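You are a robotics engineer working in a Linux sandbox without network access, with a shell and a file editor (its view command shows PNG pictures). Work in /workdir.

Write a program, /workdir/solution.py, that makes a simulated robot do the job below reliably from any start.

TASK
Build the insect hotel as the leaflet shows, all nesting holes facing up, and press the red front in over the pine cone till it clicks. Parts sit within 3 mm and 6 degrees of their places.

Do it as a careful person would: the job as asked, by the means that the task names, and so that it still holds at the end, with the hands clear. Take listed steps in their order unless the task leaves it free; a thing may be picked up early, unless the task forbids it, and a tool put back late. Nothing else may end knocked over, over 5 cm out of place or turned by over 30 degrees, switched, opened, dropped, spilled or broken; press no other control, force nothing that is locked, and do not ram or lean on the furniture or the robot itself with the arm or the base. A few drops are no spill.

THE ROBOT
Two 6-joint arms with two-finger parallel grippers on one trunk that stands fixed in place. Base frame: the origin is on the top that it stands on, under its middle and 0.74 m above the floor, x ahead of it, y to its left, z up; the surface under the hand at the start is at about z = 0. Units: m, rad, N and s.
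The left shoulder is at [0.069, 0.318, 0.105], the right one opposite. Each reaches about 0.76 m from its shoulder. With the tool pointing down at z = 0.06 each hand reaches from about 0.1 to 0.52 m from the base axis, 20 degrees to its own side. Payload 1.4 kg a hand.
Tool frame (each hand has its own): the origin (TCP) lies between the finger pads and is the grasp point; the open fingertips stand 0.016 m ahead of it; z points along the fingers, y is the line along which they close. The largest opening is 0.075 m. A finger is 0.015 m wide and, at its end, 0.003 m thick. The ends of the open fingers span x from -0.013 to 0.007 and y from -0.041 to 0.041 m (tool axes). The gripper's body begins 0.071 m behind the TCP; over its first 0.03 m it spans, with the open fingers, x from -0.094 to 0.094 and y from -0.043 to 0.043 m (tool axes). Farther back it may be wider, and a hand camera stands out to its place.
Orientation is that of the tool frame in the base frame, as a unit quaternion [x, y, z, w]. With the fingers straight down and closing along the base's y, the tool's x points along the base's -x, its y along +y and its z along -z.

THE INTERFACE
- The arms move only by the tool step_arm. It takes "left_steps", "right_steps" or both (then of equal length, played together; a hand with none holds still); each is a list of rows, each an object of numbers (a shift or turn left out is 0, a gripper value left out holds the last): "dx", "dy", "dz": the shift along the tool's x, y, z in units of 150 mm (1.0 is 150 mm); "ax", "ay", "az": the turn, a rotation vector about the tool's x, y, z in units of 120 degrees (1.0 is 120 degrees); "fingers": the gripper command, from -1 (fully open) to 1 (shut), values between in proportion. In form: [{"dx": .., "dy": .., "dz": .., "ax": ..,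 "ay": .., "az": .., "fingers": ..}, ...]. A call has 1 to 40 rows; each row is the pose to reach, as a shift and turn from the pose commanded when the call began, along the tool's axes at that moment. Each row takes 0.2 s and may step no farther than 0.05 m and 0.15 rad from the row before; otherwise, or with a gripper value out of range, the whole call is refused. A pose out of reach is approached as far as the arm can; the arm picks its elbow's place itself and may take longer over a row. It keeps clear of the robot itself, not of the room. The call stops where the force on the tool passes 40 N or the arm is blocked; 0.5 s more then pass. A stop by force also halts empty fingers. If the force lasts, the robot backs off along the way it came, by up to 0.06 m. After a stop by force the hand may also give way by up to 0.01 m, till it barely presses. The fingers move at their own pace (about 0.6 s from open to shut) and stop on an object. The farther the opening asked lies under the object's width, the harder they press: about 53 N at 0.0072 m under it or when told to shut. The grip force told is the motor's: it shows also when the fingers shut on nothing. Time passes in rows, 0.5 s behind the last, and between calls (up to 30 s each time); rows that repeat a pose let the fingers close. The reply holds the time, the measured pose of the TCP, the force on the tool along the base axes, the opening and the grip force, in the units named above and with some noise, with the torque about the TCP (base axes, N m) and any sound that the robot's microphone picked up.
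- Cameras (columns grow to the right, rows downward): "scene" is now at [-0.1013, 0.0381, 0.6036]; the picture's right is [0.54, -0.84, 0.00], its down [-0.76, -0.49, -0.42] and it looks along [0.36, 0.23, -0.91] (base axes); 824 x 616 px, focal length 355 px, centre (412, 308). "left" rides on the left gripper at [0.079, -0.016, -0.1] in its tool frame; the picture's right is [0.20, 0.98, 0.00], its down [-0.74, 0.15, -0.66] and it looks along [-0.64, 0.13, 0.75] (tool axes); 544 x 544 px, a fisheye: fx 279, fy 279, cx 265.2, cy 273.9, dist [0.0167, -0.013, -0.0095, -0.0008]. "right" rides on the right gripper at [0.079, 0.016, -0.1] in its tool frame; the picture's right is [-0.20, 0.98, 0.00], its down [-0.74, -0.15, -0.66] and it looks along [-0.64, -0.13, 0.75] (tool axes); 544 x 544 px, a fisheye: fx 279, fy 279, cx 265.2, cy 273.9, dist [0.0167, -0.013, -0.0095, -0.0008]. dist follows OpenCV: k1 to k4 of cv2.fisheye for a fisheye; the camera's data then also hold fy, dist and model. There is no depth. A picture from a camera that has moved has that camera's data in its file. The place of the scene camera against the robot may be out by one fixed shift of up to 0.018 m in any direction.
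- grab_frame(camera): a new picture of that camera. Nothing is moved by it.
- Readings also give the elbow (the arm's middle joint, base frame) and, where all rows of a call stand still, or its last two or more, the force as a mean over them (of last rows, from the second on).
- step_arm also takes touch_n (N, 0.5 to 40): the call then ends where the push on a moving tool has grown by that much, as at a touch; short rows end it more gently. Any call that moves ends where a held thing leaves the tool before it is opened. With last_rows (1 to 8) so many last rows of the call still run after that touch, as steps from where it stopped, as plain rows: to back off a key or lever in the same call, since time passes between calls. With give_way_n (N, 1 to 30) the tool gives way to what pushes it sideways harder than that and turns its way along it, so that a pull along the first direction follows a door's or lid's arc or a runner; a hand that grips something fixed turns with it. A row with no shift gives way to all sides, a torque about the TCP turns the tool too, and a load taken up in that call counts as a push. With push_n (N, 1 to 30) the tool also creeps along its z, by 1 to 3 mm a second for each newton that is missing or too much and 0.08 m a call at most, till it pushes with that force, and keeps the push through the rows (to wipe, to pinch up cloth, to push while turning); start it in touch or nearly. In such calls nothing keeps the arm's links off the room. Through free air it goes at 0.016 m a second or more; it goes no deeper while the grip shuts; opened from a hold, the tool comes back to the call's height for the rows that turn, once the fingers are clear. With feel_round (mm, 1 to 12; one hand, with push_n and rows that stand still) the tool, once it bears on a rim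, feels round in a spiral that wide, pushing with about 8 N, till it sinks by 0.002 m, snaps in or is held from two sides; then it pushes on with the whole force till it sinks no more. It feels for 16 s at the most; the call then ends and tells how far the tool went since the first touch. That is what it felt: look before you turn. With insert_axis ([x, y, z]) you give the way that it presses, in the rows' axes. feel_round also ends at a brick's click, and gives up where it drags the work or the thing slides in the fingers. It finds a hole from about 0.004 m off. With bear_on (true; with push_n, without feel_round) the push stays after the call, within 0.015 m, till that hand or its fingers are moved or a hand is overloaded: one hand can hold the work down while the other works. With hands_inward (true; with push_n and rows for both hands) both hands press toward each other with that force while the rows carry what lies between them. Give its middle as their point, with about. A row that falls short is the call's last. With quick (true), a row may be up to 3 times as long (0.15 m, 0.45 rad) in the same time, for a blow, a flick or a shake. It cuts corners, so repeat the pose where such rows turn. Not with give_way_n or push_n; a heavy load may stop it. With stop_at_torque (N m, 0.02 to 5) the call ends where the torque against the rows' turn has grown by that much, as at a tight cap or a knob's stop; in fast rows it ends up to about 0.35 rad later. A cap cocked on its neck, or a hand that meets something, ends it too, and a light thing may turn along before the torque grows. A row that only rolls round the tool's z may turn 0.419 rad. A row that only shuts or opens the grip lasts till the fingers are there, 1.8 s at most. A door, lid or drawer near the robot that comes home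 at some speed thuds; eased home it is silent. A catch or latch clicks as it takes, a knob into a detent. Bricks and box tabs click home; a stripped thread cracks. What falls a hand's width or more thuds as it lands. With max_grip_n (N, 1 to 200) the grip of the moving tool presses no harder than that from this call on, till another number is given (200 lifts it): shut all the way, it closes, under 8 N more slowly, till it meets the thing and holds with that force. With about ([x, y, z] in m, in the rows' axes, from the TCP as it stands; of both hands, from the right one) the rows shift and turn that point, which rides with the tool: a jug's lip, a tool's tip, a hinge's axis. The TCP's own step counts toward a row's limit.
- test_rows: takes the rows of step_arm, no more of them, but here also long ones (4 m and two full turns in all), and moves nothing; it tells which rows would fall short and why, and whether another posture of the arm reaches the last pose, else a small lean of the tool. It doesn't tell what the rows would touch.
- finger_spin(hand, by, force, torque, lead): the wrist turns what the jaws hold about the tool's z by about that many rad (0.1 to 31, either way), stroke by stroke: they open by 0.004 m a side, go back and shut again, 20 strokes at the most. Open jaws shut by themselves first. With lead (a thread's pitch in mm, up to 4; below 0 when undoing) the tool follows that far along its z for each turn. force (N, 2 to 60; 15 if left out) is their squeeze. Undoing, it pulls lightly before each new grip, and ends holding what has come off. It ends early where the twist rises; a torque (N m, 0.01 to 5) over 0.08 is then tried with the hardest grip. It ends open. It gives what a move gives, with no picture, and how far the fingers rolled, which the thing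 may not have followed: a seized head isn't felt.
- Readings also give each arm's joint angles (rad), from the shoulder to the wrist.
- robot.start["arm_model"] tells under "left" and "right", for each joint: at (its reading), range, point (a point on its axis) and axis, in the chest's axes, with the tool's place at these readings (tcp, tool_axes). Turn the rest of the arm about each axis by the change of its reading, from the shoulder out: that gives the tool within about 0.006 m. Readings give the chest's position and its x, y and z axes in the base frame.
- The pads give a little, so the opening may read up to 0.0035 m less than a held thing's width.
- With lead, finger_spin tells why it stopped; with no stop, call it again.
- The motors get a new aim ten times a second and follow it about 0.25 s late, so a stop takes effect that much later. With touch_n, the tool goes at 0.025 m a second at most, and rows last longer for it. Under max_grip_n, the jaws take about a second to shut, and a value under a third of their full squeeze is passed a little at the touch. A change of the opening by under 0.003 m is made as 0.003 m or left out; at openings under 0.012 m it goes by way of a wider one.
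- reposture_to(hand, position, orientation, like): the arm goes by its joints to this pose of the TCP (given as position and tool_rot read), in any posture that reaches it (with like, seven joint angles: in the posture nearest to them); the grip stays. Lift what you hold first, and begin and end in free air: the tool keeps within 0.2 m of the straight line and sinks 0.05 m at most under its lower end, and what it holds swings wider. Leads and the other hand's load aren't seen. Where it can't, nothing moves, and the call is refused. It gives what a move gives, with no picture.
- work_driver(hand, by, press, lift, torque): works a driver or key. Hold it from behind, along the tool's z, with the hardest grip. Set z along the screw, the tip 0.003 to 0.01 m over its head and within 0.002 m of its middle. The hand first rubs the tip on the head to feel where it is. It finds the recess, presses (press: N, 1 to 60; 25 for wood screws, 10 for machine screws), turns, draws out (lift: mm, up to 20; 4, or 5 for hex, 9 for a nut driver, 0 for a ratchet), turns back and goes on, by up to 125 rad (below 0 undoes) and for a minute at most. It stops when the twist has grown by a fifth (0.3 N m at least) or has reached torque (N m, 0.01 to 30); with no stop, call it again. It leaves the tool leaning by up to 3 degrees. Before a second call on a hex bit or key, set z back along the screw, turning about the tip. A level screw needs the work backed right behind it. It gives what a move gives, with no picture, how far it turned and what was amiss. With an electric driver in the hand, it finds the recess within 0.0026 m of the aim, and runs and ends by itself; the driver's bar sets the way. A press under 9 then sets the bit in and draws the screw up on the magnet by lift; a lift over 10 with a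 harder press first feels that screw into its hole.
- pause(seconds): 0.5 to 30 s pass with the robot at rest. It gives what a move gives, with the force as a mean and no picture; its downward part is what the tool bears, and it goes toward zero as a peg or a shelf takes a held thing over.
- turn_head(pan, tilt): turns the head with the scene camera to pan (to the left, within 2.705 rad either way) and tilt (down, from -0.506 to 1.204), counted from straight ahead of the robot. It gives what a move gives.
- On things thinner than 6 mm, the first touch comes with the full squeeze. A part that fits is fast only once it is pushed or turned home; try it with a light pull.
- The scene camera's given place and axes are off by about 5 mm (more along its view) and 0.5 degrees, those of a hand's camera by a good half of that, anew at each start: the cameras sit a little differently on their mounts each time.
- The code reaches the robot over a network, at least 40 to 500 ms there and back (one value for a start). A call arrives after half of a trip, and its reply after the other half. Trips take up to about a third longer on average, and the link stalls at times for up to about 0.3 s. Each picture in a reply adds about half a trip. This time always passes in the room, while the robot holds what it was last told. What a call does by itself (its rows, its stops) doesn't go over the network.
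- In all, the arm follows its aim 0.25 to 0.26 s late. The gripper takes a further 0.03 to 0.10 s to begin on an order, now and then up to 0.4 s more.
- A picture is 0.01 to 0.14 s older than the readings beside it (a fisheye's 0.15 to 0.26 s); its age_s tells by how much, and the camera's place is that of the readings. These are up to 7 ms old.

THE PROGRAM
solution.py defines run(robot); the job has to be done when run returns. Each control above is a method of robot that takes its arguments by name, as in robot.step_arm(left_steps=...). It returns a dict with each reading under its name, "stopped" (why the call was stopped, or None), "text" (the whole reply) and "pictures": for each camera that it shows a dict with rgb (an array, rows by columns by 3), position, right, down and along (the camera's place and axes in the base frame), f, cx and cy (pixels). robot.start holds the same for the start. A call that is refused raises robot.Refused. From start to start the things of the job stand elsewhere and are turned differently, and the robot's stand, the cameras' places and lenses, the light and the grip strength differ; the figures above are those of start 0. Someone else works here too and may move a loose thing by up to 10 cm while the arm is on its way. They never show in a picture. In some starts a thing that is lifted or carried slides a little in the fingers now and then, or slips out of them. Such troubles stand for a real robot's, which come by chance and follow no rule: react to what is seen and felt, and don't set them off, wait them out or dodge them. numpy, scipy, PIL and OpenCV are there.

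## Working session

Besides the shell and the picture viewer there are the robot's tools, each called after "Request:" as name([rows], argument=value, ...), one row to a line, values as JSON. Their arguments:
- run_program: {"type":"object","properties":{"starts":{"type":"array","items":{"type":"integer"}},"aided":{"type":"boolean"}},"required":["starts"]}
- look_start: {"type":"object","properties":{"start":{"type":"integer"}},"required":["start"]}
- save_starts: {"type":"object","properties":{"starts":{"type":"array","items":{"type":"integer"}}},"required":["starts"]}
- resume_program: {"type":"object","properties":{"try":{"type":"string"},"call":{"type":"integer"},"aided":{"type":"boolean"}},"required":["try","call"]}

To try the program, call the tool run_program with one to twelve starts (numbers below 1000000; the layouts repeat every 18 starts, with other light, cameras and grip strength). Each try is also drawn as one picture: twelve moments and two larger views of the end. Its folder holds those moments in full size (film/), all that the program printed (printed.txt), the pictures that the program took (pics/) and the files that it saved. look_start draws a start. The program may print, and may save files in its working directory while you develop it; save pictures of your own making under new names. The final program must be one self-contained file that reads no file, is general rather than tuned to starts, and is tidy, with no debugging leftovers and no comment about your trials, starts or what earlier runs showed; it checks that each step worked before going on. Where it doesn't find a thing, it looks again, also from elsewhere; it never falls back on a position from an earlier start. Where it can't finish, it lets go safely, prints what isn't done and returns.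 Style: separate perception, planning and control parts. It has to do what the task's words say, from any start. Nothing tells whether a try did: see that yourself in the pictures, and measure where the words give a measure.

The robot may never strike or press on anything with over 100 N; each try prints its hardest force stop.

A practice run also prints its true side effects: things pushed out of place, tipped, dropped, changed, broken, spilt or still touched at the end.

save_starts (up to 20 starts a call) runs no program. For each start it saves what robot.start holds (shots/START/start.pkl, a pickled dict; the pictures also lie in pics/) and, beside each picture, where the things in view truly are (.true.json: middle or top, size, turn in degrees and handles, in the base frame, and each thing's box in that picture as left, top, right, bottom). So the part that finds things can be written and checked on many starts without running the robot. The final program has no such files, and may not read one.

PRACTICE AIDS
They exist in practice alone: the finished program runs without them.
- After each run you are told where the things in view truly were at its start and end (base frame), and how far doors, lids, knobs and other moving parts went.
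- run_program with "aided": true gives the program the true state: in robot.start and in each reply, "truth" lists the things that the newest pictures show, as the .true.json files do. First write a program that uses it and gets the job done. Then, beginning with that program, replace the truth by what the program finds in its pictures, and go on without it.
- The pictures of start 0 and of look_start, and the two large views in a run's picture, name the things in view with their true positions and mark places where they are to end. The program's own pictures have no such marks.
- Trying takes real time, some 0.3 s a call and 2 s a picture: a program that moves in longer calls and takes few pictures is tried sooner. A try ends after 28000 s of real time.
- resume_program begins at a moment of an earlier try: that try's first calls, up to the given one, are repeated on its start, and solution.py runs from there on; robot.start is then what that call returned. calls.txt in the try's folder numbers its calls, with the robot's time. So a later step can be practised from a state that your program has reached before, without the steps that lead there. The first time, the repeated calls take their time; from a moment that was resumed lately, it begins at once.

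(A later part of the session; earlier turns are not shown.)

```bash
cd /workdir && wc -l src/*.py
```

```text
08:53 run 025 = full aided 72..81 (bak/src_run025)
   278 src/a_geometry.py
   276 src/b_kit.py
   230 src/c1_view.py
    79 src/c2_calibration.py
   156 src/c3_scene.py
   210 src/c4_finder.py
   168 src/d1_room.py
   164 src/d2_planner.py
   147 src/e_control.py
   296 src/f1_workshop.py
   297 src/f2_builder.py
  2301 total
```

```bash
cd /workdir && for s in 76 78 81; do echo "=== $s"; python dev/story.py 25 $s 400 70; done
```

```text
=== 76
410 cone l (456,298,32 y0 t0)>seat S
428 front l (409,421,17 y-0 t0)>seat S
447 board ri (393,-234,51 y-0 t0)>(300,-3,52 y0 t0) !roof board slipped out o
467 board ri (394,-170,49 y-1 t1)>(300,-3,52 y0 t0)
485 board l (300,-3,52 y0 t0)>seat !a part isn't where it wa
502 board ri (393,-233,50 y-1 t1)>(269,-182,52 y-60 t0)
519 board l (269,-182,52 y-60 t0)>seat !a part isn't where it wa
546 board ri (298,-46,25 y4 t90)>(313,-303,40 y0 t0)
581 board ri (313,-303,40 y0 t0)>(120,-76,40 y150 t0) !a part isn't where it wa
610 board l (226,-204,24 y120 t90)>(91,74,72 y-60 t90)
637 board ri (90,73,72 y-122 t90)>(284,-183,52 y-60 t0)
653 board l (284,-183,52 y-60 t0)>seat !roof board doesn't go in
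697 board l (300,-3,52 y0 t0)>seat !a part isn't where it wa
725 board ri (299,-46,25 y-176 t90)>(105,-61,40 y180 t0D) !don't get round roof boa
744 board ri (298,-46,25 y-175 t90)>(105,-61,40 y180 t0D) !don't get round roof boa
762 board ri (300,-47,24 y-176 t90)>(105,-61,40 y180 t0D) !don't get round roof boa
781 board ri (301,-47,24 y-175 t90)>(192,-407,40 y90 t0D) !don't get round roof boa
803 board ri (300,-47,24 y-176 t90)>(105,-61,40 y180 t0D) !don't get round roof boa
824 board ri (303,-35,24 y-175 t90)>(192,-407,40 y90 t0D) !don't get round roof boa !no plan for roof board ! ! GIVEN UP
... 19
=== 78
417 tube l (175,202,13 y-39 t90)>(404,74,24 y150 t90)
432 tube ri (404,74,24 y150 t90)>seat S
463 cone ri (470,23,32 y0 t0)>seat S
479 front l (426,210,17 y-78 t0)>(194,-2,5 y60 t0)
499 front ri (194,-2,5 y60 t0)>seat S
520 board ri (412,-467,50 y0 t0)>seat S
539 board ri (411,-533,52 y0 t1)>(107,-588,40 y180 t0) !right arm was stopped on
573 board ri (293,-663,11 y159 t90)>(107,-558,72 y-60 t90) !right arm was stopped on
604 board ri (254,-647,11 y160 t90)>(107,-573,72 y-90 t90)
621 board ri (107,-574,72 y-110 t90)>(179,-3,72 y60 t90)
637 board l (179,-3,72 y60 t90)>(374,28,52 y-90 t0)
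655 board ri (374,28,52 y-90 t0)>seat !a part isn't where it wa
681 board ri (328,28,31 y-87 t90)>(107,-588,40 y0 t0)
706 board ri (107,-588,40 y1 t1)>seat !roof board slipped out o
736 board ri (99,-621,11 y-7 t89)>(179,-3,72 y60 t90)
755 board l (178,-4,72 y17 t90)>(374,28,52 y-90 t0)
773 board ri (374,28,52 y-90 t0)>seat !a part isn't where it wa
799 board l (328,26,31 y88 t90)>(358,283,72 y180 t90) !don't get round roof boa
822 board l (327,24,30 y87 t90)>(358,298,72 y60 t90) !don't get round roof boa
846 board l (326,23,30 y87 t89)>(358,283,72 y180 t90) !don't get round roof boa
868 board l (327,23,30 y87 t89)>(358,298,72 y60 t90) !don't get round roof boa
889 board l (325,23,31 y87 t89)>(358,283,72 y180 t90) !don't get round roof boa
910 board l (327,23,30 y87 t89)>(358,298,72 y60 t90) !don't get round roof boa
934 board l (325,23,31 y87 t89)>(358,283,72 y180 t90) !don't get round roof boa GIVEN UP
... 24
=== 81
400 cone l (460,206,32 y0 t0)>seat S
417 front l (414,330,17 y-1 t0)>seat S
443 board ri (395,-257,50 y-1 t1)>(273,-168,52 y-60 t0)
461 board l (273,-168,52 y-60 t0)>seat S
481 board ri (398,-323,51 y-1 t3)>(194,-512,40 y-150 t0)
501 board ri (194,-512,40 y-150 t0)>seat !a part isn't where it wa !no plan for roof board ! ! GIVEN UP
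... 6
```

```bash
cd /workdir && cat src/f2_builder.py
```

```text
class Builder:
    """Takes the parts and puts them into the hotel."""

    def __init__(self, shop, lookout):
        self.shop, self.lookout, self.scene = shop, lookout, shop.scene
        self.goal = None

    def build(self):
        """Fills the seats in their order, trying anew after each mishap."""
        legs = collections.Counter()
        while self.scene.empty_seats():
            seat = self.scene.empty_seats()[0]
            legs[seat] += 1
            if legs[seat] > 18:
                raise Mishap(f"every try with the {seat.kind.name} went wrong")
            leg = self.plan(seat)
            try:
                self.pick(leg)
                if leg.station is None:
                    self.insert(leg, seat)
                else:
                    self.put_down(leg.arm, leg.station @ leg.symmetry)
            except Mishap as mishap:
                log("MISHAP", mishap)  # dev
                self.recover(leg.arm)
                if isinstance(mishap, Jam):
                    self.check_neighbours(seat)

    def plan(self, seat):
        """The next leg toward filling the seat. Where there is none, it looks for the parts anew."""
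        kind = seat.kind
        for _ in range(3):
            with contextlib.suppress(Mishap):
                if self.lookout.last_seen or not self.scene.loose(kind):
                    self.lookout.survey()
                leg = self.scene.loose(kind) and self.next_leg(seat)
                if leg:
                    log("LEG", leg.thing.kind.name, leg.arm.hand, leg.thing.pose, "grasp", leg.thing.pose @ leg.grasp, "to", leg.station)  # dev
                    return leg
            log("MISHAP no plan for", kind.name)  # dev
            for thing in self.scene.loose(kind):
                self.lookout.forget(thing)
        raise Mishap(f"no {kind.name} is to be found within reach")

    def next_leg(self, seat):
        strays = [thing for thing in self.scene.loose() if self.scene.is_at_the_hotel(thing)]
        for stray in strays:
            leg = stray.kind is not seat.kind and stray.troubles < 6 and self.planner(stray.kind).aside(stray, stray.position)
            if leg:
                return leg
        things = [stray for stray in strays if stray.kind is seat.kind][:1] or self.scene.loose(seat.kind)
        leg = self.planner(seat.kind).toward(seat, things)
        unclear = [thing for thing in ([leg.thing] if leg else things) if not thing.ends_known]
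        if unclear and self.lookout.find_ends(unclear[0]):
            return self.next_leg(seat)
        if unclear:
            leg = self.planner(seat.kind).aside(unclear[0], unclear[0].position)
        return leg or self.make_room(things)

    def planner(self, kind):
        return Planner(self.scene, self.shop.arms, self.shop.obstacles, kind)

    def make_room(self, things):
        """A leg that takes away the nearest neighbour of things that the hands can't get at, or None."""
        pairs = [(np.linalg.norm(other.position - thing.position), thing, other)
                 for thing, other in itertools.product(things, self.scene.loose()) if other is not thing]
        for distance, thing, other in sorted(pairs, key=lambda pair: pair[0]):
            leg = distance < Planner.ELBOW_ROOM and self.planner(other.kind).aside(other, thing.position)
            if leg:
                return leg
        return None

    def reachable(self, arm, tool, rises):
        """The first of the poses so much higher than this one that the arm reaches."""
        for rise in rises:
            if arm.kinematics.margin(arm.model.angles(shift(z=rise) @ tool)) > 0.01:
                return shift(z=rise) @ tool
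        raise Mishap("a pose is out of reach")

    def go_to(self, arm, tool, rises, opening=None):
        self.goal = tool
        self.shop.travel(arm, arm.model.angles(self.reachable(arm, tool, rises)), opening)

    def pick(self, leg):
        arm, thing = leg.arm, leg.thing
        thing.troubles += 1
        is_scoop = lower_finger(thing.pose @ leg.grasp) != 0
        opening = FULL_OPENING if is_scoop else leg.opening
        self.go_to(arm, hovering(scooping(thing.pose @ leg.grasp), thing.corners), (0.02, 0.01, 0), opening)
        self.lookout.look_closely(arm, thing)
        tool = scooping(thing.pose @ leg.grasp)
        hover = hovering(tool, thing.corners)
        arm.glide([hover], 6 * MM)
        arm.settle(hover, PINCH[:3, 3], 1.5 * MM)
        along_the_ground = [shift(*(-back * tool[:2, 2]), -5 * MM) @ tool for back in (16 * MM, 0)]
        arm.glide(along_the_ground if is_scoop else [tool], 5 * MM)
        log("at grasp", difference(arm.tool, tool)[:3] * 1e3, true_state(thing))  # dev
        if gap(arm.tool, tool)[0] > 9 * MM:
            arm.glide([hover], 6 * MM)
            raise Mishap(f"the fingers don't get round the {thing.kind.name}")
        arm.shut(thing.kind.squeeze * (2 if is_scoop else 1))
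        log("shut", arm.opening * 1e3, leg.width * 1e3, difference(arm.tool, tool) * 1e3)  # dev
        if not -5 * MM < arm.opening - leg.width < 3.5 * MM:
            arm.open(opening)
            arm.glide([hover], 6 * MM)
            self.lookout.forget(thing)
            raise Mishap(f"the fingers didn't close on the {thing.kind.name}")
        arm.held, arm.grip = thing, inverse(arm.tool) @ tool @ inverse(leg.grasp)
        arm.grip[1, 3] = inverse(leg.grasp)[1, 3]
        self.lift(arm)
        self.lookout.look_in_hand(arm, self.shop.hand_view(arm))

    def clearance(self, arm):
        """How far the load could sink before it touches something."""
        return self.shop.obstacles(arm, arm.held).headroom(apply(arm.tool @ arm.grip, arm.held.kind.shape.points), 1) + 4 * MM

    def lift(self, arm):
        """Raises the load straight up until it is clear of its neighbours."""
        rise = max(25 * MM, 12 * MM - self.clearance(arm))
        arm.glide([self.reachable(arm, arm.tool, np.linspace(rise, 0, 8))], 6 * MM)
        self.check_hold(arm)

    def check_hold(self, arm):
        if arm.has_lost_its_load():
            thing, arm.held = arm.held, None
            thing.pose = arm.tool @ arm.grip
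            self.lookout.forget(thing)
            raise Mishap(f"the {thing.kind.name} slipped out of the fingers")

    def carry(self, arm, pose):
        """Brings the load to this pose or a little below."""
        self.go_to(arm, pose @ inverse(arm.grip), (0, -0.005, -0.01))
        self.check_hold(arm)

    def put_down(self, arm, pose):
        """Lowers the load toward this pose until the ground holds it back, and lets it go."""
        thing = arm.held
        self.carry(arm, shift(z=25 * MM) @ pose)
        is_seen = self.lookout.look_in_hand(arm, self.shop.hand_view(arm))
        for height in MM * np.array([12, -4, -8, -12]):
            arm.glide([shift(z=height) @ pose @ inverse(arm.grip)])
            if height < 0 and (arm.tool @ arm.grip)[2, 3] > pose[2, 3] + height + 2.5 * MM:
                break
        self.check_hold(arm)
        log("put down", difference(arm.tool @ arm.grip, pose) * 1e3)  # dev
        thing.pose, thing.troubles = pose, thing.troubles - 1
        self.let_go(arm, Planner.CLEARANCES[0])
        if not is_seen or thing.kind is CONE:
            self.lookout.forget(thing)

    def let_go(self, arm, clearance):
        hover, arm.held = hovering(arm.tool, arm.held.corners), None
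        for opening in arm.opening + 2 * MM + np.unique([Planner.RELEASE, clearance]):
            arm.open(opening)
        arm.glide([self.reachable(arm, hover, rises) for rises in ((0, -0.005, -0.01), (0.02, 0.01, 0, -0.005, -0.01))], 5 * MM)

    def recover(self, arm):
        """After a mishap, notes where it happened and sets down what the hand holds."""
        with contextlib.suppress(Mishap):
            if arm.held:
                self.check_hold(arm)
            if not self.lookout.last_seen:
                arm.setbacks.append(self.goal)
        for _ in range(3):
            station = arm.held and self.planner(arm.held.kind).refuge(arm)
            try:
                if station is not None:
                    arm.held.troubles += 1
                    self.put_down(arm, station)
            except Mishap:
                log("MISHAP in recovery", sys.exc_info()[1])  # dev
                arm.setbacks.append(self.goal)
        if arm.held:
            self.set_down_on_the_spot(arm)

    def set_down_on_the_spot(self, arm):
        with contextlib.suppress(Mishap):
            arm.glide([self.reachable(arm, arm.tool, np.linspace(-max(self.clearance(arm), 0), 0, 8))])
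        arm.held.pose = arm.tool @ arm.grip
        self.lookout.forget(arm.held)
        with contextlib.suppress(Mishap):
            self.let_go(arm, Planner.RELEASE)

    def insert(self, leg, seat):
        arm, thing = leg.arm, leg.thing
        for _ in range(3):
            self.carry(arm, self.scene.hotel @ seat.above @ leg.symmetry)
            if not thing.kind.scaly:
                arm.shut()
            view = self.shop.hand_view(arm)
            if not self.lookout.look_in_hand(arm, view):
                raise Mishap(f"the {thing.kind.name} has shifted in the fingers")
            hotel, arm.sounds = self.lookout.look_at_hotel(view), ""
            if self.lead_in(arm, seat, hotel, leg.symmetry @ inverse(arm.grip)):
                if thing.kind is not FRONT or self.press_home(arm):
                    break
            self.lift(arm)
        else:
            raise Jam(f"the {thing.kind.name} doesn't go in")
        thing.pose, thing.seat = self.scene.hotel @ seat.pose @ leg.symmetry, seat
        with contextlib.suppress(Mishap):
            self.let_go(arm, Planner.RELEASE)
        self.check_seat(thing, [self.shop.hand_view(arm)])

    def check_seat(self, thing, views):
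        """Looks whether the part sits in its seat. If it sits badly and can be taken again, it counts as loose."""
        pose = self.lookout.look_into_hotel(thing, views)
        if pose is None:
            self.lookout.forget(thing)
            raise Mishap(f"the {thing.kind.name} isn't in its place")
        if not self.scene.sits_well(thing, pose) and thing.kind is not FRONT and thing.troubles < 5:
            thing.pose = pose
            if self.planner(thing.kind).toward(thing.seat, [thing]):
                thing.seat = None
                raise Mishap(f"the {thing.kind.name} sits badly")

    def check_neighbours(self, seat):
        """Looks whether a part beside this seat has shifted into the way."""
        neighbours, views = [thing for thing in self.scene.things if thing.seat and thing.kind in (TUBE, BLOCK, BUNDLE)
                             and gap(thing.seat.pose, seat.pose)[0] < 42 * MM], []
        if neighbours:
            self.lookout.look_anew(neighbours[0].position, views)
        for thing in neighbours if views else ():
            with contextlib.suppress(Mishap):
                self.check_seat(thing, views)

    def lead_in(self, arm, seat, hotel, holding):
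        """Takes the load along the seat's way and down. Tells whether it went in."""
        lead, way, home = (inverse(holding) @ seat.lead)[:3, 3], hotel @ seat.way @ holding, hotel @ seat.home @ holding
        frames = arm.model.frames(np.nan_to_num(arm.model.angles(self.scene.hotel @ seat.pose @ holding))[None])
        room = headroom(frames, arm.opening + 2 * MM + Planner.RELEASE, self.shop.obstacles(arm, arm.held))[0]
        if -room > seat.drop + 8 * MM and seat.hand is None:
            raise Mishap("the fingers have no room in the hotel")
        end = shift(z=np.clip(-room, -2 * MM, seat.drop)) @ home

        def has_reached(tool, or_under=-1.0):
            self.check_hold(arm)
            log("  reached", (apply(arm.tool, lead) - apply(hotel @ seat.pose @ holding, lead)) * 1e3, (apply(tool, lead) - apply(hotel @ seat.pose @ holding, lead)) * 1e3, difference(arm.tool, tool)[3:] * 1e3, arm.reply[arm.hand + "_wrist_force"])  # dev
            return apply(arm.tool, lead)[2] < max(max(apply(tool, lead)[2], apply(home, lead)[2]) + 4.5 * MM, or_under)

        def is_over_its_place(tolerance):
            return np.linalg.norm((apply(arm.tool, lead) - apply(hotel @ seat.pose @ holding, lead))[:2]) < tolerance

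        arm.glide(way[:1], 4 * MM)
        log("  start", (apply(arm.tool, lead) - apply(way[0], lead)) * 1e3, "room", room * 1e3)  # dev
        arm.settle(way[0], lead)
        if np.linalg.norm(apply(arm.tool, lead) - apply(way[0], lead)) > 5 * MM:
            return False
        for step in way[1:-1] if STEPWISE(seat) else []:  # dev
            arm.glide([step], 2.5 * MM)  # dev
            log("  step", (apply(arm.tool, lead) - apply(hotel @ seat.pose @ holding, lead)) * 1e3, (apply(step, lead) - apply(hotel @ seat.pose @ holding, lead)) * 1e3, difference(arm.tool, step)[3:] * 1e3)  # dev
            way = way[-2:]  # dev
        arm.glide(way[1:], 2.5 * MM)
        if not has_reached(way[-1], or_under=hotel[2, 3] + (RIM - 7) * MM):
            return False
        arm.glide([end], 4 * MM)
        for _ in range(3):
            if not has_reached(end) and is_over_its_place(9 * MM):
                self.jiggle(arm, end)
        return has_reached(end) and is_over_its_place(5.5 * MM)

    def jiggle(self, arm, end):
        """Frees a load that has stuck on its way down: circles with a light push, then goes on."""
        height = arm.tool[2, 3] - end[2, 3]
        circle = [nudged(end, [7 * MM * np.cos(a), 7 * MM * np.sin(a), height - a * MM / 2, 0, 0, 0]) for a in range(13)]
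        arm.glide(circle + [end], 4 * MM)

    def press_home(self, arm):
        """Presses the front down, harder each time, until it clicks. Tells whether it did."""
        angles, point = arm.angles, arm.grip[:3, 3]
        for force in (15, 24, 33, 40):
            if arm.has_heard_a_click():
                break
            arm.bear_down(angles, point, [(0, 0, -force)])
            log("  press", force, difference(arm.kinematics.tool(arm.angles), arm.kinematics.tool(angles)) * 1e3, arm.reply[arm.hand + "_wrist_force"])  # dev
        arm.bear_down(arm.angles, point, [(0, 0, 0)])
        return arm.has_heard_a_click()


def run(robot):
    shop = Workshop(robot)
    try:
        views = shop.get_ready()
        lookout = Lookout(shop)
        chosen_seats(shop)  # dev
        lookout.survey(views)
        Builder(shop, lookout).build()
        for thing in lookout.misplaced_parts():
            log("MISPLACED", thing.kind.name)  # dev
            print(f"Not sure that it sits in its place: a {thing.kind.name}.")
    except (Mishap, robot.Refused) as trouble:
        log("GIVEN UP", trouble)  # dev
        seats = shop.scene.empty_seats() if shop.scene else SEATS
        print(f"Stopped: {trouble}. Not put in: {', '.join(seat.kind.name for seat in seats) or 'nothing'}.")
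    shop.stand_back()
```

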